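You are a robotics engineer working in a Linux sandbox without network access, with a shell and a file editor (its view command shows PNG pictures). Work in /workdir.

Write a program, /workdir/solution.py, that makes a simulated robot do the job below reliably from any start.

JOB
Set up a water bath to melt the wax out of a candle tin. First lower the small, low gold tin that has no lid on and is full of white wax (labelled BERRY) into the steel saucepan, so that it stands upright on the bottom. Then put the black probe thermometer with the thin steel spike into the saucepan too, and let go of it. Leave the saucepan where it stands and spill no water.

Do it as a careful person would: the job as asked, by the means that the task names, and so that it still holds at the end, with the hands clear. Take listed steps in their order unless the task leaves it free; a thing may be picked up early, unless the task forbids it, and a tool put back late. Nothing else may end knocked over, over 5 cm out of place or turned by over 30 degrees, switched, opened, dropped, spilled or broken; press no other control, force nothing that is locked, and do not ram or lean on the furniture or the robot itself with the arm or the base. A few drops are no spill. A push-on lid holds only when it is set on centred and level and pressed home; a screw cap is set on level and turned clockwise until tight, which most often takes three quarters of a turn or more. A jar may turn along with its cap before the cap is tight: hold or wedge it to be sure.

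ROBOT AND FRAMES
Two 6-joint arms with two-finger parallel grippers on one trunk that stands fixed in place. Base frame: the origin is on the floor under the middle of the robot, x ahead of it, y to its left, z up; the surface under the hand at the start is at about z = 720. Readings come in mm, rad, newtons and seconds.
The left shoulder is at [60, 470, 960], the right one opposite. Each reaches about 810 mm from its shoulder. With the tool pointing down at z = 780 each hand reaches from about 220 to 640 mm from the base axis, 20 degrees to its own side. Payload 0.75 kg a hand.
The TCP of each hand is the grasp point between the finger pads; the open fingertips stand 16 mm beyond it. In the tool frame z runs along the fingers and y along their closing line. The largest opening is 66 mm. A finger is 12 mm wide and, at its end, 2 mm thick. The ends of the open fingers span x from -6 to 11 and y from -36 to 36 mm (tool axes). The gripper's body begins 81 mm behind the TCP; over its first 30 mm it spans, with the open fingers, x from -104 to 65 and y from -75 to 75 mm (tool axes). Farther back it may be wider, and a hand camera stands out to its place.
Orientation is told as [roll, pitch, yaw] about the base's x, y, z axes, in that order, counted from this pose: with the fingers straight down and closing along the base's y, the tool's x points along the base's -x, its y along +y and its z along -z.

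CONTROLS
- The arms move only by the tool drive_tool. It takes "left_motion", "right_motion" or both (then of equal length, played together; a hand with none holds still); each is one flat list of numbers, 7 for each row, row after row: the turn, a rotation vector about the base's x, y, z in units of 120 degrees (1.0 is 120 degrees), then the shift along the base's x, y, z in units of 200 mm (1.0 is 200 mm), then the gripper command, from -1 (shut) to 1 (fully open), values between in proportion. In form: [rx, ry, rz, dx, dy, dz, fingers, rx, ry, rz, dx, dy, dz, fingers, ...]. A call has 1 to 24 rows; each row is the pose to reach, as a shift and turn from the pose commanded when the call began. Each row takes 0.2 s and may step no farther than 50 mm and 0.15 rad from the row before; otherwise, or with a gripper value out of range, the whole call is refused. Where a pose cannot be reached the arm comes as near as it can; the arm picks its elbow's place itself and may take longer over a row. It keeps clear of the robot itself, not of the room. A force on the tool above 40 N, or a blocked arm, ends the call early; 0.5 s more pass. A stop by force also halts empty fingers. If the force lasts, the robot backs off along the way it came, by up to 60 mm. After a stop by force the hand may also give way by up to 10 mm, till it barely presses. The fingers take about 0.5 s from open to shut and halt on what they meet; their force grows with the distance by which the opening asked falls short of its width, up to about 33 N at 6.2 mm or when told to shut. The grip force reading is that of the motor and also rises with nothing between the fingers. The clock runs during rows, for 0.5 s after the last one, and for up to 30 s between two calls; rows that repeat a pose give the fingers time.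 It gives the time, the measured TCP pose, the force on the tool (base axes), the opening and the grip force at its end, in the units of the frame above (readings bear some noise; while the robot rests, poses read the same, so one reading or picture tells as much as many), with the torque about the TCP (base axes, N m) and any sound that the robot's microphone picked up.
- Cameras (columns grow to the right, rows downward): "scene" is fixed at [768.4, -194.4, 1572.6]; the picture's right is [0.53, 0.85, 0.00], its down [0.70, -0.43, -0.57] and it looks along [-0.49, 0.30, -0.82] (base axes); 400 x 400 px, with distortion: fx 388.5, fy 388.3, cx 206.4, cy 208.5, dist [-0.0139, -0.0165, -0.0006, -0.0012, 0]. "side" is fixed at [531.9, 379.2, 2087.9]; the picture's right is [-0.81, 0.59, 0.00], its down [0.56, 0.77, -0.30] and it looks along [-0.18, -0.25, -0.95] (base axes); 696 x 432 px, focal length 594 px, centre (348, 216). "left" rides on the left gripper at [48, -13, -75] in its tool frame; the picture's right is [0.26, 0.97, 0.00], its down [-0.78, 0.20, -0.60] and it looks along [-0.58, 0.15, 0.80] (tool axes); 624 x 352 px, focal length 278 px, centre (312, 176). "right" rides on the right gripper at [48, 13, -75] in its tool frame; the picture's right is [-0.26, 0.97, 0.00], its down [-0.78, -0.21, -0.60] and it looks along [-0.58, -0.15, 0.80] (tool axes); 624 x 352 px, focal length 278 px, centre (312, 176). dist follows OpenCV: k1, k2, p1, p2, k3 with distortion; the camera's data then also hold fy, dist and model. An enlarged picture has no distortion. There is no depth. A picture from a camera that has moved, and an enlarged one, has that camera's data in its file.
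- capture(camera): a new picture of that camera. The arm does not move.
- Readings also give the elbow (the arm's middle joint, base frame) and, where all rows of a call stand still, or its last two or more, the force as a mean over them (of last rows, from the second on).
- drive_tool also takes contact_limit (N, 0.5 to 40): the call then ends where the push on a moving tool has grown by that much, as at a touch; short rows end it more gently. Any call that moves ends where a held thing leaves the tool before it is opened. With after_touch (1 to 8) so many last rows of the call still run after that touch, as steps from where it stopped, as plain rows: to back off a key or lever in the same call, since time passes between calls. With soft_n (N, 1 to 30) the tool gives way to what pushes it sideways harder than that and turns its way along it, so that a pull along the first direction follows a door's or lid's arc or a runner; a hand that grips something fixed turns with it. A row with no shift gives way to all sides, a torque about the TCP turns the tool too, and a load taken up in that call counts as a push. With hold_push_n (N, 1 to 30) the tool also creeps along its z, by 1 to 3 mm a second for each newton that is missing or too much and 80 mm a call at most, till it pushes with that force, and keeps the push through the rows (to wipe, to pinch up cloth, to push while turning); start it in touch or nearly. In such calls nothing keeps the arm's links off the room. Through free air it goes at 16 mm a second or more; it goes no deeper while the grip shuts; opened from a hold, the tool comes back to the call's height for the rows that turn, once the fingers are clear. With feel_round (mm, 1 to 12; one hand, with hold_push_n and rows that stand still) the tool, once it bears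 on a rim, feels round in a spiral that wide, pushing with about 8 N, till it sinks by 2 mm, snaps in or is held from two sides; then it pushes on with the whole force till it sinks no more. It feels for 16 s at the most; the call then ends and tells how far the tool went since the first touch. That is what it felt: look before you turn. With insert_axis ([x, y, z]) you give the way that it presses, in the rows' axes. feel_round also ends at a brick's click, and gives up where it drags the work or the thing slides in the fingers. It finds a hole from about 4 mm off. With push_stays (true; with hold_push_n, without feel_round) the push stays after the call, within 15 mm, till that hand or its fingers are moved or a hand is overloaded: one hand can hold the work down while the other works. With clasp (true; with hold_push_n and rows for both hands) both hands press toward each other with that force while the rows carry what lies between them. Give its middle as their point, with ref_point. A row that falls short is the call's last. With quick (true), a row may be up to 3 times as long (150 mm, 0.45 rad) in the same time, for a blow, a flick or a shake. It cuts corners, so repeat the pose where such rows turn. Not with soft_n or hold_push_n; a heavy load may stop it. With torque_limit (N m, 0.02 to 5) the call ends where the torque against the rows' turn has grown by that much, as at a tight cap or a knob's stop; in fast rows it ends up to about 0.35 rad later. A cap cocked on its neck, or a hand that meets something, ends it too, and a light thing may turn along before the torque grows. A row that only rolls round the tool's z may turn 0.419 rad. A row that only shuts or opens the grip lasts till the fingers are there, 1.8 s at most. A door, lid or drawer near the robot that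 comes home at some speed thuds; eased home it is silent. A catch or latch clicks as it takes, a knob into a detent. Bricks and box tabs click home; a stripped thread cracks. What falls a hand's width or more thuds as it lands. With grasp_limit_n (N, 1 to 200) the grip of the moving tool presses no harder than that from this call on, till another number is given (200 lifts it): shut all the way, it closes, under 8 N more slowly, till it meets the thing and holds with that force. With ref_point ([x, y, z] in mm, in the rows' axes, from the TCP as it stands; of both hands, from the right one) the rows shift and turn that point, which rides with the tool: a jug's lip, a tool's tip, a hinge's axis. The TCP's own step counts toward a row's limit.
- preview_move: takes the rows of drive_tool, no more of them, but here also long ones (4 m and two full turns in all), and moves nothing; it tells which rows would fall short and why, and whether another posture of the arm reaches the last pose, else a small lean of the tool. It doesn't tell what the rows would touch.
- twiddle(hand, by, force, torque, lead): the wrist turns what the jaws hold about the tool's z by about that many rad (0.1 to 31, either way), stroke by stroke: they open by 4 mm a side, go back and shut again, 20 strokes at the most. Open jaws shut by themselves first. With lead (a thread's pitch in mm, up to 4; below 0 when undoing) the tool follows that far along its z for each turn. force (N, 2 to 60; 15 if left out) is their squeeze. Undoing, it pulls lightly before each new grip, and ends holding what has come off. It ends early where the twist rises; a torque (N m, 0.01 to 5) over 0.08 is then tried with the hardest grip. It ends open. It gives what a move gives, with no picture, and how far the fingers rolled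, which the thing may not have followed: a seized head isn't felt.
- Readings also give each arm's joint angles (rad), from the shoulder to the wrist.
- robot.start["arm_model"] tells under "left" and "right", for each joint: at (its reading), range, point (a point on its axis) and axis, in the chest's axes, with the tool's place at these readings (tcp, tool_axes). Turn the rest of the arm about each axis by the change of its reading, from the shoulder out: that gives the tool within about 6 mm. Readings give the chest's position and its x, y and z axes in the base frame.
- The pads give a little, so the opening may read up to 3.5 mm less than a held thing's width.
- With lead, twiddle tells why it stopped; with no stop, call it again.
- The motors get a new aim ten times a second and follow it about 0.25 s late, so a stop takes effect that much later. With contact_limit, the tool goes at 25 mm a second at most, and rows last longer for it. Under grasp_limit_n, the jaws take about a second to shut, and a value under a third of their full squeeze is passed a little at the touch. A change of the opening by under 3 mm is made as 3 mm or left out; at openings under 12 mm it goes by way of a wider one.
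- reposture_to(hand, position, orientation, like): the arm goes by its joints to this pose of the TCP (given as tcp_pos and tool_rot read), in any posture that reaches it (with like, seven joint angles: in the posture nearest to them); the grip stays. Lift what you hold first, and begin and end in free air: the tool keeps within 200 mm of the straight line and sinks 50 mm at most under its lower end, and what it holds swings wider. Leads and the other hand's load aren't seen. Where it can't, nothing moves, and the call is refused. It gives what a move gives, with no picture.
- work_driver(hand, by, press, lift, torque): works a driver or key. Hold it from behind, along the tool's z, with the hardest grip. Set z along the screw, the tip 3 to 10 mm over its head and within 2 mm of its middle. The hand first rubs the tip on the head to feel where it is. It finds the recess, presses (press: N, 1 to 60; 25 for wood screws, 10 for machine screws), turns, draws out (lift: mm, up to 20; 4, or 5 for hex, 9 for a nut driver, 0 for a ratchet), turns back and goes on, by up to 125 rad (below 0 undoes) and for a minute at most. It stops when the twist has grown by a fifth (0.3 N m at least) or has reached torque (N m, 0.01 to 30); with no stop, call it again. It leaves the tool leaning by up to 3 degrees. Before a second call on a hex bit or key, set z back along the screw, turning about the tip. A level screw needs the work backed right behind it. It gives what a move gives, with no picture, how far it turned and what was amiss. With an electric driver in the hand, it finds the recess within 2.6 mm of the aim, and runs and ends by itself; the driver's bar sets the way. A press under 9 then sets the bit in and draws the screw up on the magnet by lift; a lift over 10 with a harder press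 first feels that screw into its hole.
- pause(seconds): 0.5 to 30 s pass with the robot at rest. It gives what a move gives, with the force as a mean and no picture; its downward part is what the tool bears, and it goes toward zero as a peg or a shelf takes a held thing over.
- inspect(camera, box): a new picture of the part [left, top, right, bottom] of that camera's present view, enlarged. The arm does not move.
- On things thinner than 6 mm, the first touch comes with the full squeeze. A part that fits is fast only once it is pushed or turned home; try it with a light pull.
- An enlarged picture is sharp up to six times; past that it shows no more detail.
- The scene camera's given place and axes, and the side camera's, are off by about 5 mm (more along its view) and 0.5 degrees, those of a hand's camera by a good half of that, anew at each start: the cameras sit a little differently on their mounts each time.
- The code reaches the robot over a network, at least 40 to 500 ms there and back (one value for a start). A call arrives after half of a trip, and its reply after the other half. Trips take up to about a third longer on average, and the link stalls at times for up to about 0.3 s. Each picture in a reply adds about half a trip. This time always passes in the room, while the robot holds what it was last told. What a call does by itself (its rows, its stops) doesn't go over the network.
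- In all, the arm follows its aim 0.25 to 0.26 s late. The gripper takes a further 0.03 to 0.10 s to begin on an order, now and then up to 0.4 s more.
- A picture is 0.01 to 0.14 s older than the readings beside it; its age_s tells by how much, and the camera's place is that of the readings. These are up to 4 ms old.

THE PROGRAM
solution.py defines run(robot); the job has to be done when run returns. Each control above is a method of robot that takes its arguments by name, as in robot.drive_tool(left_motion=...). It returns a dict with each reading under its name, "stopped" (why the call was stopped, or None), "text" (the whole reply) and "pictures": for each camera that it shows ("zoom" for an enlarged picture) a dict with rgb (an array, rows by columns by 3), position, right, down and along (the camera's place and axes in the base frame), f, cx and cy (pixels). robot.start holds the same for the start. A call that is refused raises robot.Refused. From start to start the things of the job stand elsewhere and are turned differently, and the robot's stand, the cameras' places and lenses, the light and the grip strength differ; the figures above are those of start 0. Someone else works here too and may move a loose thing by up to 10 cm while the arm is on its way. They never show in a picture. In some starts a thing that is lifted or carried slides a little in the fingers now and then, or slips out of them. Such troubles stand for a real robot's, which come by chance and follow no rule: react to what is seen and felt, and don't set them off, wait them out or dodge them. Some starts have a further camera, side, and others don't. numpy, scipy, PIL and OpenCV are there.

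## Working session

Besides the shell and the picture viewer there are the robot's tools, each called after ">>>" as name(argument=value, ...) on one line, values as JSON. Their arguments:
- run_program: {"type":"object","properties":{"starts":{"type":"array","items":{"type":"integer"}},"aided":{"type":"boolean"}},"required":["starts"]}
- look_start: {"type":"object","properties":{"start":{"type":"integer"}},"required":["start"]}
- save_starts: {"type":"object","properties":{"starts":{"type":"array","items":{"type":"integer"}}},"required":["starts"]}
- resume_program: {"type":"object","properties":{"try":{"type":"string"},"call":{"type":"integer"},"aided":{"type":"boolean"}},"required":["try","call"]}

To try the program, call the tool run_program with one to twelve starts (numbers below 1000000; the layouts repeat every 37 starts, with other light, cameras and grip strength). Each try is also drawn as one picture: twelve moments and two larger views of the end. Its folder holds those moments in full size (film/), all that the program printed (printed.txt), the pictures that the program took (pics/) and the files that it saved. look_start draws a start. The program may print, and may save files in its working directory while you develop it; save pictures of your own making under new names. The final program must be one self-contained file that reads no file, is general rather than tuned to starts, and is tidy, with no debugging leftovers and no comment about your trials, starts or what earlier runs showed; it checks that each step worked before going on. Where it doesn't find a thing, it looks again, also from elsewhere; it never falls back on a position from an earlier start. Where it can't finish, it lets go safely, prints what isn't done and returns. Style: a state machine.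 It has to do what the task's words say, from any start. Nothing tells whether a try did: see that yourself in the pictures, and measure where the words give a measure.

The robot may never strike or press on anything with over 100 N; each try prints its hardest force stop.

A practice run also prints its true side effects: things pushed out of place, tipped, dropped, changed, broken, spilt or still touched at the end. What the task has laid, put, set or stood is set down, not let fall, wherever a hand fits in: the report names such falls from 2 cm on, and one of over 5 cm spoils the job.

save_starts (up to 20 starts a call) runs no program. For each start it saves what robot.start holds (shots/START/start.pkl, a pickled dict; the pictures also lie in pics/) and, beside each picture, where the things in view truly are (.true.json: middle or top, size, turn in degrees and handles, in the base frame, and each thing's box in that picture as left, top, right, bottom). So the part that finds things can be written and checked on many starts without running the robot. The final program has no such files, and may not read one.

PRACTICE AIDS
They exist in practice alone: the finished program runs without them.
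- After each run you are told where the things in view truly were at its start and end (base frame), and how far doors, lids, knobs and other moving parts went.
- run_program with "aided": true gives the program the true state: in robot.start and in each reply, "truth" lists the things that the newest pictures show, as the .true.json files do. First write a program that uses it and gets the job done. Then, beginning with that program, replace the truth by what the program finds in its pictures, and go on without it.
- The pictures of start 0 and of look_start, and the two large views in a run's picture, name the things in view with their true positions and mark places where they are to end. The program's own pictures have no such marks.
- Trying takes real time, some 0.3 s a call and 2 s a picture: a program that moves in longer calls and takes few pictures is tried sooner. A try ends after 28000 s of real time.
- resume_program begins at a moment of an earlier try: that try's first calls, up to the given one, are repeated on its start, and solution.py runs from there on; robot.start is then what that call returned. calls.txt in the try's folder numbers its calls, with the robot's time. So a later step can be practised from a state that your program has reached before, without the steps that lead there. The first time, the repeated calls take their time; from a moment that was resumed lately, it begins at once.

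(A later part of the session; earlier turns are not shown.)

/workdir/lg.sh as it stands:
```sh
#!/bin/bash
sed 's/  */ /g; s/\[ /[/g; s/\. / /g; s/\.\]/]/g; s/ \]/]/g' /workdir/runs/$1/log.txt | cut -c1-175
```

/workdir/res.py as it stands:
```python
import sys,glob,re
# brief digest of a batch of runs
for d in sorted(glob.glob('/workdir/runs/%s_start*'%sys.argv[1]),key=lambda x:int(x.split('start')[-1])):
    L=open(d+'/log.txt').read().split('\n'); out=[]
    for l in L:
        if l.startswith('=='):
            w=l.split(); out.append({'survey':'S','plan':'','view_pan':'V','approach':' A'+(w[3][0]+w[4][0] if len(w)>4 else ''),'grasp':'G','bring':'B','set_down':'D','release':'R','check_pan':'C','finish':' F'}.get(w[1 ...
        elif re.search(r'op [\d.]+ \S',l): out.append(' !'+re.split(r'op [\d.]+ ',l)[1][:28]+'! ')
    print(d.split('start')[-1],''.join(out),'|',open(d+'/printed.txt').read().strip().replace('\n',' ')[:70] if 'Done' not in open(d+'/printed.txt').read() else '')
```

>>> run_program(starts=[99,100,111,112,113,114,115,116,117,118,119,120])

```text
start 99: the program ran to its end; ended at 250 s after 241 calls; force stops 0; side effects: none; picture: runs/018_start99/film.png
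truly, at the start (base frame, mm): candle tin middle [569.0, -160.0, 738.0], turned 152.0 degrees; saucepan top [577.0, 238.0, 726.0], turned -178.0 degrees; probe thermometer middle [327.0, -246.0, 728.0], turned -106.0 degrees; saucepan middle [505.0, 235.0, 763.0], turned -178.0 degrees; tape label middle [530.0, -952.0, 722.0], turned -99.0 degrees; tape label middle [562.0, -952.0, 723.0], turned -86.0 degrees; tape label middle [594.0, -952.0, 722.0], turned -79.0 degrees; fresh tissue middle [629.0, -600.0, 721.0], its own corners [[580.0, -545.0, 721.0], [570.0, -644.0, 720.0], [673.0, -655.0, 720.0], [682.0, -556.0, 720.0]], 100% lying open; tongs middle [715.0, -875.0, 735.0], turned 4.0 degrees
truly, at the end (base frame, mm): candle tin middle [561.0, 263.0, 744.0], turned 149.0 degrees; saucepan top [576.0, 238.0, 726.0], turned -178.0 degrees; probe thermometer middle [591.0, 229.0, 773.0], turned -147.0 degrees; saucepan middle [504.0, 235.0, 763.0], turned -178.0 degrees; tin lid middle [450.0, -300.0, 726.0], turned -90.0 degrees
truly, parts that move: thermometer power button slides from 0 (shut) to 1 (open) mm: -0 at the start, -0 to -0 on the way, -0 at the end; notebook cover turns from 0 (shut) to 178 (open) degrees: -0 at the start, -0 to -0 on the way, -0 at the end; scale light button slides from 0 (shut) to 1 (open) mm: -0 at the start, -0 to -0 on the way, -0 at the end; scale tare button slides from 0 (shut) to 1 (open) mm: -0 at the start, -0 to -0 on the way, -0 at the end; scale power button slides from 0 (shut) to 1 (open) mm: -0 at the start, -0 to -0 on the way, -0 at the end; thermometer hold button slides from 0 (shut) to 1 (open) mm: -0 at the start, -0 to -0 on the way, -0 at the end; lighter button slides from 0 (shut) to 4 (open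) mm: -0 at the start, -0 to -0 on the way, -0 at the end; gas knob turns from 0 (shut) to -120 (open) degrees: -0 at the start, -0 to -0 on the way, -0 at the end
Done: the tin stands in the saucepan and the thermometer leans in it.
t250 surveys 2 approaches 7 grasps 6 put_back lost search

start 100: the program ran to its end; ended at 186 s after 170 calls; force stops 0; side effects: none; picture: runs/018_start100/film.png
truly, at the start (base frame, mm): candle tin middle [480.0, -79.0, 738.0], turned 73.0 degrees; saucepan top [296.0, 217.0, 726.0], turned 17.0 degrees; probe thermometer middle [229.0, -46.0, 728.0], turned 140.0 degrees; saucepan middle [365.0, 239.0, 763.0], turned 17.0 degrees; tin lid middle [350.0, -300.0, 726.0], turned -90.0 degrees; crumpled tissue middle [555.0, 24.0, 729.0], its own corners [[528.0, 60.0, 726.0], [534.0, -3.0, 720.0], [582.0, -6.0, 720.0], [576.0, 49.0, 721.0]], 61% lying open; scale power button middle [657.0, -133.0, 744.0], slid to -0.0 (shut 0.0, open 1.0); scale tare button middle [660.0, -150.0, 744.0], slid to -0.0 (shut 0.0, open 1.0); scale light button middle [662.0, -167.0, 744.0], slid to -0.0 (shut 0.0, open 1.0); paper tissue middle [615.0, -287.0, 720.0], its own corners [[543.0, -273.0, 720.0], [597.0, -358.0, 720.0], [687.0, -301.0, 720.0], [633.0, -216.0, 720.0]], 100% lying open; notebook cover middle [588.0, -340.0, 726.0], turned to -0.0 degrees (shut 0.0, open 178.0); notebook middle [588.0, -340.0, 723.0], turned -75.0 degrees; lighter middle [644.0, 68.0, 726.0], turned -60.0 degrees
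truly, at the end (base frame, mm): candle tin middle [287.0, 229.0, 744.0], turned 11.0 degrees; saucepan top [296.0, 217.0, 726.0], turned 18.0 degrees; probe thermometer middle [297.0, 200.0, 773.0], turned 32.0 degrees; saucepan middle [364.0, 239.0, 763.0], turned 18.0 degrees; tin lid middle [350.0, -300.0, 726.0], turned -90.0 degrees; thermometer hold button middle [271.0, 187.0, 800.0], slid to -0.0 (shut 0.0, open 1.0); thermometer power button middle [244.0, 170.0, 818.0], slid to -0.0 (shut 0.0, open 1.0); spoon middle [540.0, -485.0, 729.0], turned 6.0 degrees; fresh tissue middle [529.0, -600.0, 721.0], its own corners [[481.0, -545.0, 721.0], [470.0, -644.0, 720.0], [573.0, -655.0, 720.0], [582.0, -555.0, 720.0]], 100% lying open
truly, parts that move: scale power button slides from 0 (shut) to 1 (open) mm: -0 at the start, -0 to -0 on the way, -0 at the end; scale tare button slides from 0 (shut) to 1 (open) mm: -0 at the start, -0 to -0 on the way, -0 at the end; scale light button slides from 0 (shut) to 1 (open) mm: -0 at the start, -0 to -0 on the way, -0 at the end; notebook cover turns from 0 (shut) to 178 (open) degrees: -0 at the start, -0 to -0 on the way, -0 at the end; thermometer hold button slides from 0 (shut) to 1 (open) mm: -0 at the start, -0 to -0 on the way, -0 at the end; thermometer power button slides from 0 (shut) to 1 (open) mm: -0 at the start, -0 to -0 on the way, -0 at the end; lighter button slides from 0 (shut) to 4 (open) mm: -0 at the start, -0 to -0 on the way, -0 at the end; gas knob turns from 0 (shut) to -120 (open) degrees: -0 at the start, -0 to -0 on the way, -0 at the end
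Done: the tin stands in the saucepan and the thermometer leans in it.
t186 surveys 2 approaches 5 grasps 4 search

start 111: the program ran to its end; ended at 238 s after 194 calls; force stops 0; side effects: none; picture: runs/018_start111/film.png
truly, at the start (base frame, mm): candle tin middle [517.0, -96.0, 738.0], turned 122.0 degrees; saucepan top [457.0, 323.0, 726.0], turned -163.0 degrees; probe thermometer middle [280.0, -33.0, 728.0], turned 118.0 degrees; saucepan middle [388.0, 302.0, 763.0], turned -163.0 degrees; tin lid middle [400.0, -250.0, 726.0], turned -90.0 degrees; crumpled tissue middle [605.0, 74.0, 729.0], its own corners [[578.0, 110.0, 726.0], [584.0, 47.0, 720.0], [632.0, 44.0, 720.0], [626.0, 99.0, 721.0]], 61% lying open; scale power button middle [707.0, -83.0, 744.0], slid to -0.0 (shut 0.0, open 1.0); scale tare button middle [710.0, -100.0, 744.0], slid to -0.0 (shut 0.0, open 1.0); scale light button middle [712.0, -117.0, 744.0], slid to -0.0 (shut 0.0, open 1.0)
truly, at the end (base frame, mm): candle tin middle [439.0, 351.0, 744.0], turned 145.0 degrees; saucepan top [453.0, 325.0, 726.0], turned -162.0 degrees; probe thermometer middle [457.0, 307.0, 774.0], turned 37.0 degrees; saucepan middle [385.0, 302.0, 763.0], turned -162.0 degrees; thermometer power button middle [407.0, 270.0, 819.0], slid to -0.0 (shut 0.0, open 1.0); thermometer hold button middle [433.0, 290.0, 801.0], slid to -0.0 (shut 0.0, open 1.0); tin lid middle [400.0, -250.0, 726.0], turned -90.0 degrees; fresh tissue middle [579.0, -550.0, 721.0], its own corners [[530.0, -495.0, 721.0], [520.0, -594.0, 720.0], [623.0, -605.0, 720.0], [632.0, -506.0, 720.0]], 100% lying open
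truly, parts that move: scale power button slides from 0 (shut) to 1 (open) mm: -0 at the start, -0 to -0 on the way, -0 at the end; scale tare button slides from 0 (shut) to 1 (open) mm: -0 at the start, -0 to -0 on the way, -0 at the end; scale light button slides from 0 (shut) to 1 (open) mm: -0 at the start, -0 to -0 on the way, -0 at the end; thermometer power button slides from 0 (shut) to 1 (open) mm: -0 at the start, -0 to -0 on the way, -0 at the end; thermometer hold button slides from 0 (shut) to 1 (open) mm: -0 at the start, -0 to -0 on the way, -0 at the end; notebook cover turns from 0 (shut) to 178 (open) degrees: -0 at the start, -0 to -0 on the way, -0 at the end; gas knob turns from 0 (shut) to -120 (open) degrees: -0 at the start, -0 to -0 on the way, -0 at the end; lighter button slides from 0 (shut) to 4 (open) mm: -0 at the start, -0 to -0 on the way, -0 at the end
Done: the tin stands in the saucepan and the thermometer leans in it.
t238 surveys 2 approaches 6 grasps 5 lost search

start 112: the program ran to its end; ended at 173 s after 157 calls; force stops 0; side effects: none; picture: runs/018_start112/film.png
truly, at the start (base frame, mm): candle tin middle [544.0, -89.0, 738.0], turned 4.0 degrees; saucepan top [449.0, 273.0, 726.0], turned 178.0 degrees; probe thermometer middle [355.0, -199.0, 728.0], turned -159.0 degrees; saucepan middle [377.0, 275.0, 763.0], turned 178.0 degrees; tin lid middle [400.0, -300.0, 726.0], turned -90.0 degrees; crumpled tissue middle [605.0, 24.0, 729.0], its own corners [[578.0, 60.0, 726.0], [584.0, -3.0, 720.0], [632.0, -6.0, 720.0], [626.0, 49.0, 721.0]], 61% lying open; scale power button middle [707.0, -133.0, 744.0], slid to -0.0 (shut 0.0, open 1.0); scale tare button middle [709.0, -150.0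, 744.0], slid to -0.0 (shut 0.0, open 1.0); scale light button middle [712.0, -167.0, 744.0], slid to -0.0 (shut 0.0, open 1.0)
truly, at the end (base frame, mm): candle tin middle [435.0, 300.0, 744.0], turned -25.0 degrees; saucepan top [449.0, 273.0, 726.0], turned 178.0 degrees; probe thermometer middle [449.0, 259.0, 773.0], turned 27.0 degrees; saucepan middle [377.0, 275.0, 763.0], turned 178.0 degrees; thermometer power button middle [394.0, 231.0, 818.0], slid to -0.0 (shut 0.0, open 1.0); thermometer hold button middle [423.0, 246.0, 800.0], slid to -0.0 (shut 0.0, open 1.0); tin lid middle [400.0, -300.0, 726.0], turned -90.0 degrees
truly, parts that move: scale power button slides from 0 (shut) to 1 (open) mm: -0 at the start, -0 to -0 on the way, -0 at the end; scale tare button slides from 0 (shut) to 1 (open) mm: -0 at the start, -0 to -0 on the way, -0 at the end; scale light button slides from 0 (shut) to 1 (open) mm: -0 at the start, -0 to -0 on the way, -0 at the end; thermometer hold button slides from 0 (shut) to 1 (open) mm: -0 at the start, -0 to -0 on the way, -0 at the end; thermometer power button slides from 0 (shut) to 1 (open) mm: -0 at the start, -0 to -0 on the way, -0 at the end; notebook cover turns from 0 (shut) to 178 (open) degrees: -0 at the start, -0 to -0 on the way, -0 at the end; lighter button slides from 0 (shut) to 4 (open) mm: -0 at the start, -0 to -0 on the way, -0 at the end; gas knob turns from 0 (shut) to -120 (open) degrees: -0 at the start, -0 to -0 on the way, -0 at the end
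Done: the tin stands in the saucepan and the thermometer leans in it.
t173 surveys 1 approaches 4 grasps 4

start 113: the program ran to its end; ended at 237 s after 161 calls; force stops 0; side effects: none; picture: runs/018_start113/film.png
truly, at the start (base frame, mm): candle tin middle [513.0, -129.0, 738.0], turned -128.0 degrees; saucepan top [391.0, 134.0, 726.0], turned -152.0 degrees; probe thermometer middle [356.0, -133.0, 728.0], turned -164.0 degrees; saucepan middle [327.0, 100.0, 763.0], turned -152.0 degrees; tin lid middle [350.0, -350.0, 726.0], turned -90.0 degrees; spoon middle [540.0, -535.0, 729.0], turned 6.0 degrees; notebook cover middle [588.0, -390.0, 726.0], turned to -0.0 degrees (shut 0.0, open 178.0); notebook middle [588.0, -390.0, 723.0], turned -75.0 degrees; fresh tissue middle [529.0, -650.0, 721.0], its own corners [[481.0, -595.0, 721.0], [470.0, -694.0, 720.0], [573.0, -705.0, 720.0], [582.0, -605.0, 720.0]], 100% lying open; paper tissue middle [615.0, -337.0, 720.0], its own corners [[543.0, -323.0, 720.0], [597.0, -408.0, 720.0], [687.0, -351.0, 720.0], [633.0, -266.0, 720.0]], 100% lying open; thermometer hold button middle [393.0, -123.0, 738.0], slid to -0.0 (shut 0.0, open 1.0); crumpled tissue middle [555.0, -26.0, 729.0], its own corners [[528.0, 10.0, 726.0], [534.0, -53.0, 720.0], [582.0, -56.0, 720.0], [576.0, -1.0, 721.0]], 61% lying open; tin lid middle [695.0, -650.0, 769.0], turned -50.0 degrees; tin lid middle [745.0, -565.0, 769.0], turned -90.0 degrees
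truly, at the end (base frame, mm): candle tin middle [369.0, 120.0, 744.0], turned -113.0 degrees; saucepan top [391.0, 134.0, 726.0], turned -152.0 degrees; probe thermometer middle [397.0, 148.0, 773.0], turned -55.0 degrees; saucepan middle [327.0, 100.0, 763.0], turned -152.0 degrees; tin lid middle [350.0, -350.0, 726.0], turned -90.0 degrees; thermometer power button middle [362.0, 199.0, 819.0], slid to -0.0 (shut 0.0, open 1.0); thermometer hold button middle [380.0, 172.0, 800.0], slid to -0.0 (shut 0.0, open 1.0); spoon middle [540.0, -535.0, 729.0], turned 6.0 degrees; notebook cover middle [588.0, -390.0, 726.0], turned to -0.0 degrees (shut 0.0, open 178.0); fresh tissue middle [529.0, -650.0, 721.0], its own corners [[481.0, -595.0, 721.0], [470.0, -694.0, 720.0], [573.0, -705.0, 720.0], [582.0, -605.0, 720.0]], 100% lying open; notebook middle [588.0, -390.0, 723.0], turned -75.0 degrees
truly, parts that move: notebook cover turns from 0 (shut) to 178 (open) degrees: -0 at the start, -0 to -0 on the way, -0 at the end; thermometer hold button slides from 0 (shut) to 1 (open) mm: -0 at the start, -0 to -0 on the way, -0 at the end; thermometer power button slides from 0 (shut) to 1 (open) mm: -0 at the start, -0 to -0 on the way, -0 at the end; scale power button slides from 0 (shut) to 1 (open) mm: -0 at the start, -0 to -0 on the way, -0 at the end; scale tare button slides from 0 (shut) to 1 (open) mm: -0 at the start, -0 to -0 on the way, -0 at the end; scale light button slides from 0 (shut) to 1 (open) mm: -0 at the start, -0 to -0 on the way, -0 at the end; lighter button slides from 0 (shut) to 4 (open) mm: -0 at the start, -0 to -0 on the way, -0 at the end; gas knob turns from 0 (shut) to -120 (open) degrees: -0 at the start, -0 to -0 on the way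, -0 at the end
Done: the tin stands in the saucepan and the thermometer leans in it.
t237 surveys 1 approaches 4 grasps 4

start 114: the program ran to its end; ended at 195 s after 167 calls; force stops 0; side effects: none; picture: runs/018_start114/film.png
truly, at the start (base frame, mm): candle tin middle [447.0, -35.0, 738.0], turned -28.0 degrees; saucepan top [418.0, 333.0, 726.0], turned -127.0 degrees; probe thermometer middle [502.0, -254.0, 728.0], turned -88.0 degrees; saucepan middle [375.0, 275.0, 763.0], turned -127.0 degrees; tin lid middle [400.0, -250.0, 726.0], turned -90.0 degrees
truly, at the end (base frame, mm): candle tin middle [392.0, 335.0, 744.0], turned -74.0 degrees; saucepan top [418.0, 333.0, 726.0], turned -127.0 degrees; probe thermometer middle [430.0, 342.0, 773.0], turned -84.0 degrees; saucepan middle [375.0, 275.0, 763.0], turned -127.0 degrees; thermometer power button middle [421.0, 403.0, 818.0], slid to -0.0 (shut 0.0, open 1.0); thermometer hold button middle [424.0, 371.0, 800.0], slid to -0.0 (shut 0.0, open 1.0); tin lid middle [400.0, -250.0, 726.0], turned -90.0 degrees; fresh tissue middle [579.0, -550.0, 721.0], its own corners [[531.0, -495.0, 721.0], [520.0, -594.0, 720.0], [623.0, -605.0, 720.0], [632.0, -505.0, 720.0]], 100% lying open
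truly, parts that move: thermometer power button slides from 0 (shut) to 1 (open) mm: -0 at the start, -0 to -0 on the way, -0 at the end; thermometer hold button slides from 0 (shut) to 1 (open) mm: -0 at the start, -0 to -0 on the way, -0 at the end; scale power button slides from 0 (shut) to 1 (open) mm: -0 at the start, -0 to -0 on the way, -0 at the end; scale tare button slides from 0 (shut) to 1 (open) mm: -0 at the start, -0 to -0 on the way, -0 at the end; scale light button slides from 0 (shut) to 1 (open) mm: -0 at the start, -0 to -0 on the way, -0 at the end; notebook cover turns from 0 (shut) to 178 (open) degrees: -0 at the start, -0 to -0 on the way, -0 at the end; gas knob turns from 0 (shut) to -120 (open) degrees: -0 at the start, -0 to -0 on the way, -0 at the end
Done: the tin stands in the saucepan and the thermometer leans in it.
t195 surveys 1 approaches 5 grasps 4

start 115: the program ran to its end; ended at 182 s after 173 calls; force stops 0; side effects: none; picture: runs/018_start115/film.png
truly, at the start (base frame, mm): candle tin middle [367.0, -125.0, 738.0], turned 133.0 degrees; saucepan top [405.0, 134.0, 726.0], turned -9.0 degrees; probe thermometer middle [510.0, -141.0, 728.0], turned 101.0 degrees; saucepan middle [476.0, 123.0, 763.0], turned -9.0 degrees; tin lid middle [450.0, -400.0, 726.0], turned -90.0 degrees
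truly, at the end (base frame, mm): candle tin middle [383.0, 124.0, 744.0], turned 119.0 degrees; saucepan top [405.0, 134.0, 726.0], turned -9.0 degrees; probe thermometer middle [412.0, 146.0, 773.0], turned -58.0 degrees; saucepan middle [476.0, 123.0, 763.0], turned -9.0 degrees; thermometer power button middle [379.0, 199.0, 818.0], slid to -0.0 (shut 0.0, open 1.0); tin lid middle [450.0, -400.0, 726.0], turned -90.0 degrees; thermometer hold button middle [397.0, 171.0, 800.0], slid to -0.0 (shut 0.0, open 1.0)
truly, parts that move: thermometer hold button slides from 0 (shut) to 1 (open) mm: -0 at the start, -0 to -0 on the way, -0 at the end; thermometer power button slides from 0 (shut) to 1 (open) mm: -0 at the start, -0 to -0 on the way, -0 at the end; scale power button slides from 0 (shut) to 1 (open) mm: -0 at the start, -0 to -0 on the way, -0 at the end; scale tare button slides from 0 (shut) to 1 (open) mm: -0 at the start, -0 to -0 on the way, -0 at the end; scale light button slides from 0 (shut) to 1 (open) mm: -0 at the start, -0 to -0 on the way, -0 at the end; gas knob turns from 0 (shut) to -120 (open) degrees: -0 at the start, -0 to -0 on the way, -0 at the end; notebook cover turns from 0 (shut) to 178 (open) degrees: -0 at the start, -0 to -0 on the way, -0 at the end; lighter button slides from 0 (shut) to 4 (open) mm: -0 at the start, -0 to -0 on the way, -0 at the end
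Done: the tin stands in the saucepan and the thermometer leans in it.
t182 surveys 2 approaches 5 grasps 4 search

start 116: the program ran to its end; ended at 187 s after 152 calls; force stops 0; side effects: none; picture: runs/018_start116/film.png
truly, at the start (base frame, mm): candle tin middle [396.0, -67.0, 738.0], turned -159.0 degrees; saucepan top [374.0, 153.0, 726.0], turned 94.0 degrees; probe thermometer middle [374.0, -192.0, 728.0], turned -17.0 degrees; saucepan middle [370.0, 225.0, 763.0], turned 94.0 degrees; tin lid middle [350.0, -300.0, 726.0], turned -90.0 degrees; crumpled tissue middle [555.0, 24.0, 729.0], its own corners [[528.0, 60.0, 726.0], [534.0, -3.0, 720.0], [582.0, -6.0, 720.0], [576.0, 49.0, 721.0]], 61% lying open; scale power button middle [657.0, -133.0, 744.0], slid to -0.0 (shut 0.0, open 1.0); scale tare button middle [659.0, -150.0, 744.0], slid to -0.0 (shut 0.0, open 1.0); scale light button middle [662.0, -167.0, 744.0], slid to -0.0 (shut 0.0, open 1.0); notebook cover middle [588.0, -340.0, 726.0], turned to -0.0 degrees (shut 0.0, open 178.0); paper tissue middle [615.0, -287.0, 720.0], its own corners [[543.0, -274.0, 720.0], [597.0, -358.0, 720.0], [686.0, -301.0, 720.0], [633.0, -217.0, 720.0]], 100% lying open
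truly, at the end (base frame, mm): candle tin middle [373.0, 179.0, 744.0], turned 171.0 degrees; saucepan top [374.0, 153.0, 726.0], turned 94.0 degrees; probe thermometer middle [365.0, 139.0, 773.0], turned -5.0 degrees; saucepan middle [369.0, 225.0, 763.0], turned 94.0 degrees; tin lid middle [350.0, -300.0, 726.0], turned -90.0 degrees; thermometer power button middle [304.0, 144.0, 819.0], slid to -0.0 (shut 0.0, open 1.0); thermometer hold button middle [336.0, 142.0, 801.0], slid to -0.0 (shut 0.0, open 1.0); spoon middle [540.0, -485.0, 729.0], turned 6.0 degrees; fresh tissue middle [529.0, -600.0, 721.0], its own corners [[480.0, -545.0, 721.0], [470.0, -644.0, 720.0], [573.0, -655.0, 720.0], [582.0, -556.0, 720.0]], 100% lying open
truly, parts that move: scale power button slides from 0 (shut) to 1 (open) mm: -0 at the start, -0 to -0 on the way, -0 at the end; scale tare button slides from 0 (shut) to 1 (open) mm: -0 at the start, -0 to -0 on the way, -0 at the end; scale light button slides from 0 (shut) to 1 (open) mm: -0 at the start, -0 to -0 on the way, -0 at the end; notebook cover turns from 0 (shut) to 178 (open) degrees: -0 at the start, -0 to -0 on the way, -0 at the end; thermometer power button slides from 0 (shut) to 1 (open) mm: -0 at the start, -0 to -0 on the way, -0 at the end; thermometer hold button slides from 0 (shut) to 1 (open) mm: -0 at the start, -0 to -0 on the way, -0 at the end; lighter button slides from 0 (shut) to 4 (open) mm: -0 at the start, -0 to -0 on the way, -0 at the end
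Done: the tin stands in the saucepan and the thermometer leans in it.
t186 surveys 1 approaches 4 grasps 4

start 117: the program ran to its end; ended at 137 s after 122 calls; force stops 0; side effects: none; picture: runs/018_start117/film.png
truly, at the start (base frame, mm): candle tin middle [270.0, -78.0, 738.0], turned -107.0 degrees; saucepan top [409.0, 102.0, 726.0], turned 165.0 degrees; probe thermometer middle [352.0, -270.0, 728.0], turned -4.0 degrees; saucepan middle [339.0, 121.0, 763.0], turned 165.0 degrees; tin lid middle [350.0, -350.0, 726.0], turned -90.0 degrees; spoon middle [540.0, -535.0, 729.0], turned 6.0 degrees; notebook cover middle [588.0, -390.0, 726.0], turned to -0.0 degrees (shut 0.0, open 178.0); notebook middle [588.0, -390.0, 723.0], turned -75.0 degrees; crumpled tissue middle [555.0, -26.0, 729.0], its own corners [[528.0, 10.0, 726.0], [534.0, -53.0, 720.0], [582.0, -56.0, 720.0], [576.0, -1.0, 721.0]], 61% lying open; fresh tissue middle [529.0, -650.0, 721.0], its own corners [[481.0, -595.0, 721.0], [470.0, -694.0, 720.0], [573.0, -705.0, 720.0], [582.0, -605.0, 720.0]], 100% lying open; lighter middle [644.0, 18.0, 726.0], turned -60.0 degrees; tin lid middle [695.0, -650.0, 769.0], turned -50.0 degrees; tin lid middle [745.0, -565.0, 769.0], turned -90.0 degrees
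truly, at the end (base frame, mm): candle tin middle [409.0, 87.0, 744.0], turned -106.0 degrees; saucepan top [408.0, 102.0, 726.0], turned 165.0 degrees; probe thermometer middle [412.0, 119.0, 773.0], turned -166.0 degrees; saucepan middle [339.0, 121.0, 763.0], turned 165.0 degrees; tin lid middle [350.0, -350.0, 726.0], turned -90.0 degrees; spoon middle [540.0, -535.0, 729.0], turned 6.0 degrees; notebook cover middle [588.0, -390.0, 726.0], turned to -0.0 degrees (shut 0.0, open 178.0); notebook middle [588.0, -390.0, 723.0], turned -75.0 degrees; thermometer power button middle [472.0, 133.0, 818.0], slid to -0.0 (shut 0.0, open 1.0); fresh tissue middle [529.0, -650.0, 721.0], its own corners [[481.0, -595.0, 721.0], [470.0, -694.0, 720.0], [573.0, -705.0, 720.0], [582.0, -605.0, 720.0]], 100% lying open; thermometer hold button middle [440.0, 125.0, 800.0], slid to -0.0 (shut 0.0, open 1.0)
truly, parts that move: notebook cover turns from 0 (shut) to 178 (open) degrees: -0 at the start, -0 to -0 on the way, -0 at the end; thermometer hold button slides from 0 (shut) to 1 (open) mm: -0 at the start, -0 to -0 on the way, -0 at the end; thermometer power button slides from 0 (shut) to 1 (open) mm: -0 at the start, -0 to -0 on the way, -0 at the end; scale power button slides from 0 (shut) to 1 (open) mm: -0 at the start, -0 to -0 on the way, -0 at the end; scale tare button slides from 0 (shut) to 1 (open) mm: -0 at the start, -0 to -0 on the way, -0 at the end; scale light button slides from 0 (shut) to 1 (open) mm: -0 at the start, -0 to -0 on the way, -0 at the end; lighter button slides from 0 (shut) to 4 (open) mm: -0 at the start, -0 to -0 on the way, -0 at the end
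Done: the tin stands in the saucepan and the thermometer leans in it.
t137 surveys 1 approaches 3 grasps 3

start 118: the program ran to its end; ended at 130 s after 124 calls; force stops 0; side effects: none; picture: runs/018_start118/film.png
truly, at the start (base frame, mm): candle tin middle [344.0, -40.0, 738.0], turned -165.0 degrees; saucepan top [449.0, 208.0, 726.0], turned 167.0 degrees; probe thermometer middle [509.0, -76.0, 728.0], turned -1.0 degrees; saucepan middle [379.0, 224.0, 763.0], turned 167.0 degrees; tin lid middle [400.0, -300.0, 726.0], turned -90.0 degrees; crumpled tissue middle [605.0, 24.0, 729.0], its own corners [[578.0, 60.0, 726.0], [584.0, -3.0, 720.0], [632.0, -6.0, 720.0], [626.0, 49.0, 721.0]], 61% lying open
truly, at the end (base frame, mm): candle tin middle [461.0, 187.0, 744.0], turned -165.0 degrees; saucepan top [449.0, 208.0, 726.0], turned 167.0 degrees; probe thermometer middle [435.0, 217.0, 773.0], turned 30.0 degrees; saucepan middle [379.0, 224.0, 763.0], turned 167.0 degrees; thermometer power button middle [381.0, 187.0, 819.0], slid to -0.0 (shut 0.0, open 1.0); thermometer hold button middle [409.0, 203.0, 801.0], slid to -0.0 (shut 0.0, open 1.0); tin lid middle [400.0, -300.0, 726.0], turned -90.0 degrees
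truly, parts that move: thermometer power button slides from 0 (shut) to 1 (open) mm: -0 at the start, -0 to -0 on the way, -0 at the end; thermometer hold button slides from 0 (shut) to 1 (open) mm: -0 at the start, -0 to -0 on the way, -0 at the end; scale power button slides from 0 (shut) to 1 (open) mm: -0 at the start, -0 to -0 on the way, -0 at the end; scale tare button slides from 0 (shut) to 1 (open) mm: -0 at the start, -0 to -0 on the way, -0 at the end; scale light button slides from 0 (shut) to 1 (open) mm: -0 at the start, -0 to -0 on the way, -0 at the end; notebook cover turns from 0 (shut) to 178 (open) degrees: -0 at the start, -0 to -0 on the way, -0 at the end
Done: the tin stands in the saucepan and the thermometer leans in it.
t130 surveys 1 approaches 3 grasps 3

start 119: the program ran to its end; ended at 248 s after 185 calls; force stops 0; side effects: none; picture: runs/018_start119/film.png
truly, at the start (base frame, mm): candle tin middle [318.0, -148.0, 738.0], turned 86.0 degrees; saucepan top [334.0, 189.0, 726.0], turned -16.0 degrees; probe thermometer middle [512.0, -171.0, 728.0], turned 86.0 degrees; saucepan middle [403.0, 169.0, 763.0], turned -16.0 degrees; tin lid middle [400.0, -350.0, 726.0], turned -90.0 degrees; crumpled tissue middle [605.0, -26.0, 729.0], its own corners [[578.0, 10.0, 726.0], [584.0, -53.0, 720.0], [632.0, -56.0, 720.0], [626.0, -1.0, 721.0]], 61% lying open
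truly, at the end (base frame, mm): candle tin middle [316.0, 169.0, 744.0], turned 16.0 degrees; saucepan top [334.0, 189.0, 726.0], turned -16.0 degrees; probe thermometer middle [337.0, 201.0, 773.0], turned -45.0 degrees; saucepan middle [403.0, 169.0, 763.0], turned -16.0 degrees; thermometer power button middle [293.0, 245.0, 818.0], slid to -0.0 (shut 0.0, open 1.0); thermometer hold button middle [316.0, 222.0, 800.0], slid to -0.0 (shut 0.0, open 1.0); tin lid middle [400.0, -350.0, 726.0], turned -90.0 degrees
truly, parts that move: thermometer hold button slides from 0 (shut) to 1 (open) mm: -0 at the start, -0 to -0 on the way, -0 at the end; thermometer power button slides from 0 (shut) to 1 (open) mm: -0 at the start, -0 to -0 on the way, -0 at the end; notebook cover turns from 0 (shut) to 178 (open) degrees: -0 at the start, -0 to -0 on the way, -0 at the end; scale power button slides from 0 (shut) to 1 (open) mm: -0 at the start, -0 to -0 on the way, -0 at the end; scale tare button slides from 0 (shut) to 1 (open) mm: -0 at the start, -0 to -0 on the way, -0 at the end; scale light button slides from 0 (shut) to 1 (open) mm: -0 at the start, -0 to -0 on the way, -0 at the end; lighter button slides from 0 (shut) to 4 (open) mm: -0 at the start, -0 to -0 on the way, -0 at the end; gas knob turns from 0 (shut) to -120 (open) degrees: -0 at the start, -0 to -0 on the way, -0 at the end
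Done: the tin stands in the saucepan and the thermometer leans in it.
t248 surveys 2 approaches 6 grasps 5 lost search

start 120: the program ran to its end; ended at 216 s after 155 calls; force stops 0; side effects: none; picture: runs/018_start120/film.png
truly, at the start (base frame, mm): candle tin middle [539.0, -113.0, 738.0], turned 93.0 degrees; saucepan top [451.0, 203.0, 726.0], turned -167.0 degrees; probe thermometer middle [366.0, -144.0, 728.0], turned -163.0 degrees; saucepan middle [381.0, 187.0, 763.0], turned -167.0 degrees; tin lid middle [400.0, -300.0, 726.0], turned -90.0 degrees; crumpled tissue middle [605.0, 24.0, 729.0], its own corners [[578.0, 60.0, 726.0], [584.0, -3.0, 720.0], [632.0, -6.0, 720.0], [626.0, 49.0, 721.0]], 61% lying open
truly, at the end (base frame, mm): candle tin middle [440.0, 229.0, 744.0], turned 80.0 degrees; saucepan top [451.0, 203.0, 726.0], turned -167.0 degrees; probe thermometer middle [451.0, 193.0, 773.0], turned 37.0 degrees; saucepan middle [381.0, 187.0, 763.0], turned -167.0 degrees; tin lid middle [400.0, -300.0, 726.0], turned -90.0 degrees; thermometer power button middle [400.0, 157.0, 818.0], slid to -0.0 (shut 0.0, open 1.0); thermometer hold button middle [426.0, 177.0, 800.0], slid to -0.0 (shut 0.0, open 1.0)
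truly, parts that move: thermometer power button slides from 0 (shut) to 1 (open) mm: -0 at the start, -0 to -0 on the way, -0 at the end; thermometer hold button slides from 0 (shut) to 1 (open) mm: -0 at the start, -0 to -0 on the way, -0 at the end; scale power button slides from 0 (shut) to 1 (open) mm: -0 at the start, -0 to -0 on the way, -0 at the end; scale tare button slides from 0 (shut) to 1 (open) mm: -0 at the start, -0 to -0 on the way, -0 at the end; scale light button slides from 0 (shut) to 1 (open) mm: -0 at the start, -0 to -0 on the way, -0 at the end; notebook cover turns from 0 (shut) to 178 (open) degrees: -0 at the start, -0 to -0 on the way, -0 at the end; lighter button slides from 0 (shut) to 4 (open) mm: -0 at the start, -0 to -0 on the way, -0 at the end; gas knob turns from 0 (shut) to -120 (open) degrees: -0 at the start, -0 to -0 on the way, -0 at the end
Done: the tin stands in the saucepan and the thermometer leans in it.
t215 surveys 1 approaches 4 grasps 4
```

```bash
cd /workdir && python3 res.py 018; ./lg.sh 018_start100 | grep -E "^==|fit" | grep -v "^== plan" | cut -c1-150 | tail -42
```

```text
99 S Arc ArcG <put_back>R ArcG <lost> <search>S ArcGBDRV AlcGBDRC ArtGBDR AltGBDRC F | 
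100 S Arc <search>S ArcGBDRV AlcGBDRC ArtGBDR AltGBDRC F | 
111 S Arc ArcGBDRV AlcGBDRC ArtG !stopped in row 1 (right hand!  <lost> <search>S ArtGBDR AltGBDRC F | 
112 S ArcGBDRV AlcGBDRC ArtGBDR AltGBDRC F | 
113 S ArcGBDRV AlcGBDRC ArtGBDR AltGBDRC F | 
114 S ArcGBDRV Alc AlcGBDRC ArtGBDR AltGBDRC F | 
115 S Arc <search>S ArcGBDRV AlcGBDRC ArtGBDR AltGBDRC F | 
116 S ArcGBDRV AlcGBDRC ArtGBDR AltGBDRC F | 
117 SV AlcGBDRC ArtGBDR AltGBDRC F | 
118 SV AlcGBDRC ArtGBDR AltGBDRC F | 
119 S ArcGBDRV AlcG !stopped in row 2 (left hand)!  <lost> <search>S Alc AlcGBDRC ArtGBDR AltGBDRC F | 
120 S ArcGBDRV AlcGBDRC ArtGBDR AltGBDRC F | 
 fit o036 therm ok sup 0.86 seen 0.98 [273.1 -83.2 755.3] d [0.2 0.1 2.3] n [-0.3 0.3] yaw 136
 fit o036 therm ok sup 0.57 seen 0.98 [272.3 -82.4 756.2] d [-0.6 0.8 0.5] n [-6.3 6.1] yaw 136
== bring t121 right thermometer cost 9.3 src [313 -83.2 720.2] hold [0.3 -0.6 19.8] [4.9 -15 -0.3] place [320 0 720] 0 skew [-1.1 -1.9 0]
 fit o037 therm ok sup 0.87 seen 0.98 [320.7 3.8 757.8] d [0.4 0.1 -2.4] n [0.6 -0.3] yaw 1
 fit o037 therm ok sup 0.87 seen 0.98 [320.9 3.8 757.6] d [0.6 0.1 0.3] n [0.5 -0.3] yaw 1
 fit o037 therm ok sup 0.57 seen 0.98 [323 3.8 758] d [2.8 0 -2.1] n [9.1 -0.3] yaw 0
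== set_down t130 right thermometer cost 9.3 src [313 -83.2 720.2] hold [-0.5 -0.6 22.1] [4.8 -16 -0.9] place [320 0 720.2] 0 skew [-1.1 -1.9 0]
 fit o038 therm ok sup 0.90 seen 0.98 [320.8 0.2 729.8] d [0.2 0 -0.1] n [-0.1 -0.3] yaw 0
 fit o038 therm ok sup 0.91 seen 0.98 [321 0.1 729.7] d [0.4 0 2.5] n [-0.3 -0.3] yaw 0
 fit o038 therm ok sup 0.60 seen 0.98 [323.7 0 729.7] d [3.1 -0.1 -0.3] n [8 -0.3] yaw -0
== release t137 right thermometer cost 9.3 src [313 -83.2 720.2] hold [-0.6 -0.6 22.3] [4.8 -15.8 -1] place [320 0 720.2] 0 skew [-1.1 -1.9 0]
 fit o039 therm ok sup 0.90 seen 0.96 [318.3 -2 717.4] d [-2.2 -1.7 -0.3] n [0 0] yaw 3
== approach t148 left thermometer cost 5.4 src [318.3 -2 717.4] hold [0.4 0 19.2] [0 -14 0] place [248.2 171.2 795.7] 30 skew [1.6 -1.4 0]
 fit o040 therm NO sup 0.14 seen 1.00 [316.7 -7.5 724.2] d [-1.6 -5.6 6.8] n [0 0] yaw 3
 fit o040 therm NO sup 0.21 seen 0.68 [316.7 -7.1 719.5] d [-1.6 -5.2 2.1] n [0 0] yaw -178
 fit o040 therm ok sup 0.88 seen 1.00 [320.3 9.7 721.2] d [-2 -4.4 3.7] n [0 0] yaw 3
 fit o041 therm ok sup 0.86 seen 0.94 [320.9 11.3 717.2] d [0.6 1.6 -4] n [-2 -0.1] yaw 3
 fit o042 therm ok sup 0.83 seen 0.94 [320 11 716.3] d [2.1 -0.2 -0.4] n [-1.1 -0.1] yaw 3
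 fit o043 therm ok sup 0.83 seen 0.96 [320.6 10.7 716.5] d [1.6 -0.3 0.4] n [0 0] yaw 3
== grasp t162 left thermometer cost 5.4 src [320.6 10.7 716.5] hold [0.4 0 19.2] [0 -14 0] place [248.2 171.2 795.7] 30 skew [-1.1 -0.1 0]
 fit o044 therm ok sup 0.91 seen 0.98 [317.5 16.8 748.7] d [-1.6 -0.3 1.8] n [2.2 -0.8] yaw 3
 fit o044 therm ok sup 0.91 seen 0.98 [317.8 16.9 748.5] d [-1.4 -0.3 4.4] n [2 -0.8] yaw 3
 fit o044 therm ok sup 0.65 seen 0.98 [319.9 17 748.8] d [0.7 -0.2 1.9] n [9.3 -0.5] yaw 4
== bring t166 left thermometer cost 5.4 src [320.6 10.7 716.5] hold [-1.7 0.2 18.3] [0.2 -15.9 -0.5] place [248.2 171.2 795.7] 30 skew [-1.1 -0.1 0]
 fit o045 therm ok sup 0.90 seen 0.98 [235.3 154.9 917.7] d [-0.2 -0.1 0.7] n [23.1 14.9] yaw 31
 fit o045 therm ok sup 0.90 seen 0.98 [235.4 155 917.4] d [-0.1 -0.1 3.1] n [22.9 14.8] yaw 30
 fit o045 therm ok sup 0.52 seen 0.96 [237 155.8 917.2] d [1.5 0.7 0.2] n [28.4 18] yaw 31
 fit o045 sauce ok sup 0.72 seen 0.23 [297.2 211.6 718.2] d [3.5 -9.1 -2.1] n [0.6 0.7] yaw 18
 fit o045 sauce NO sup 0.00 seen 0.44 [161.8 283.6 720.4] d [0 0 0] n [0 0] yaw 0
 fit o045 sauce NO sup 0.17 seen 0.24 [414.8 281.9 726.3] d [4.1 1.2 5.9] n [0.5 -0.3] yaw 0
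== set_down t170 left thermometer cost 5.4 src [320.6 10.7 716.5] hold [-1.3 0.3 17.9] [0.2 -16.3 -0.6] place [248.2 171.2 795.7] 30 skew [-1.1 -0.1 0
 fit o046 therm ok sup 0.78 seen 0.98 [246.5 171.2 801] d [-1 -0.5 -2] n [25.5 14.7] yaw 29
 fit o046 therm ok sup 0.78 seen 0.98 [246.6 171.2 800.8] d [-0.9 -0.4 0.5] n [25.3 14.6] yaw 29
 fit o046 therm ok sup 0.55 seen 0.96 [248 171.9 800.9] d [0.5 0.3 -2.2] n [30.7 17.7] yaw 30
== release t177 left thermometer cost 5.4 src [320.6 10.7 716.5] hold [-1.8 0.2 20.1] [0.3 -17.5 -0.2] place [248.2 171.2 795.7] 30 skew [-1.1 -0.1 0]
== check_pan t181 left thermometer cost 5.4 src [320.6 10.7 716.5] hold [-1.8 0.2 20.1] [0.3 -17.5 -0.2] place [248.2 171.2 795.7] 30 skew [-1.1 -0.1 
 fit o047 sauce ok sup 0.78 seen 0.71 [290.8 217.5 718] d [-3 -3.1 -2.3] n [2.6 -0.3] yaw 18
 fit o047 sauce ok sup 0.78 seen 0.71 [290.8 217.5 718] d [-3 -0.1 -2.3] n [2.6 -0.3] yaw 0
 fit o047 candl ok sup 0.83 seen 1.00 [291.4 229 726.5] d [0.2 0.7 -0.1] n [0 0.1] yaw -0
 fit o047 therm ok sup 0.65 seen 1.00 [250.7 176.5 799.9] d [-4.4 10.9 0.4] n [25 14.9] yaw 28
 fit o047 therm ok sup 0.65 seen 1.00 [252 177.2 796.2] d [-1.9 0.8 3] n [24.5 14.1] yaw 28
== finish t183 left [] cost 5.4 src [320.6 10.7 716.5] hold [-1.8 0.2 20.1] [0.3 -17.5 -0.2] place [248.2 171.2 795.7] 30 skew [0.9 -1.7 0]
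```

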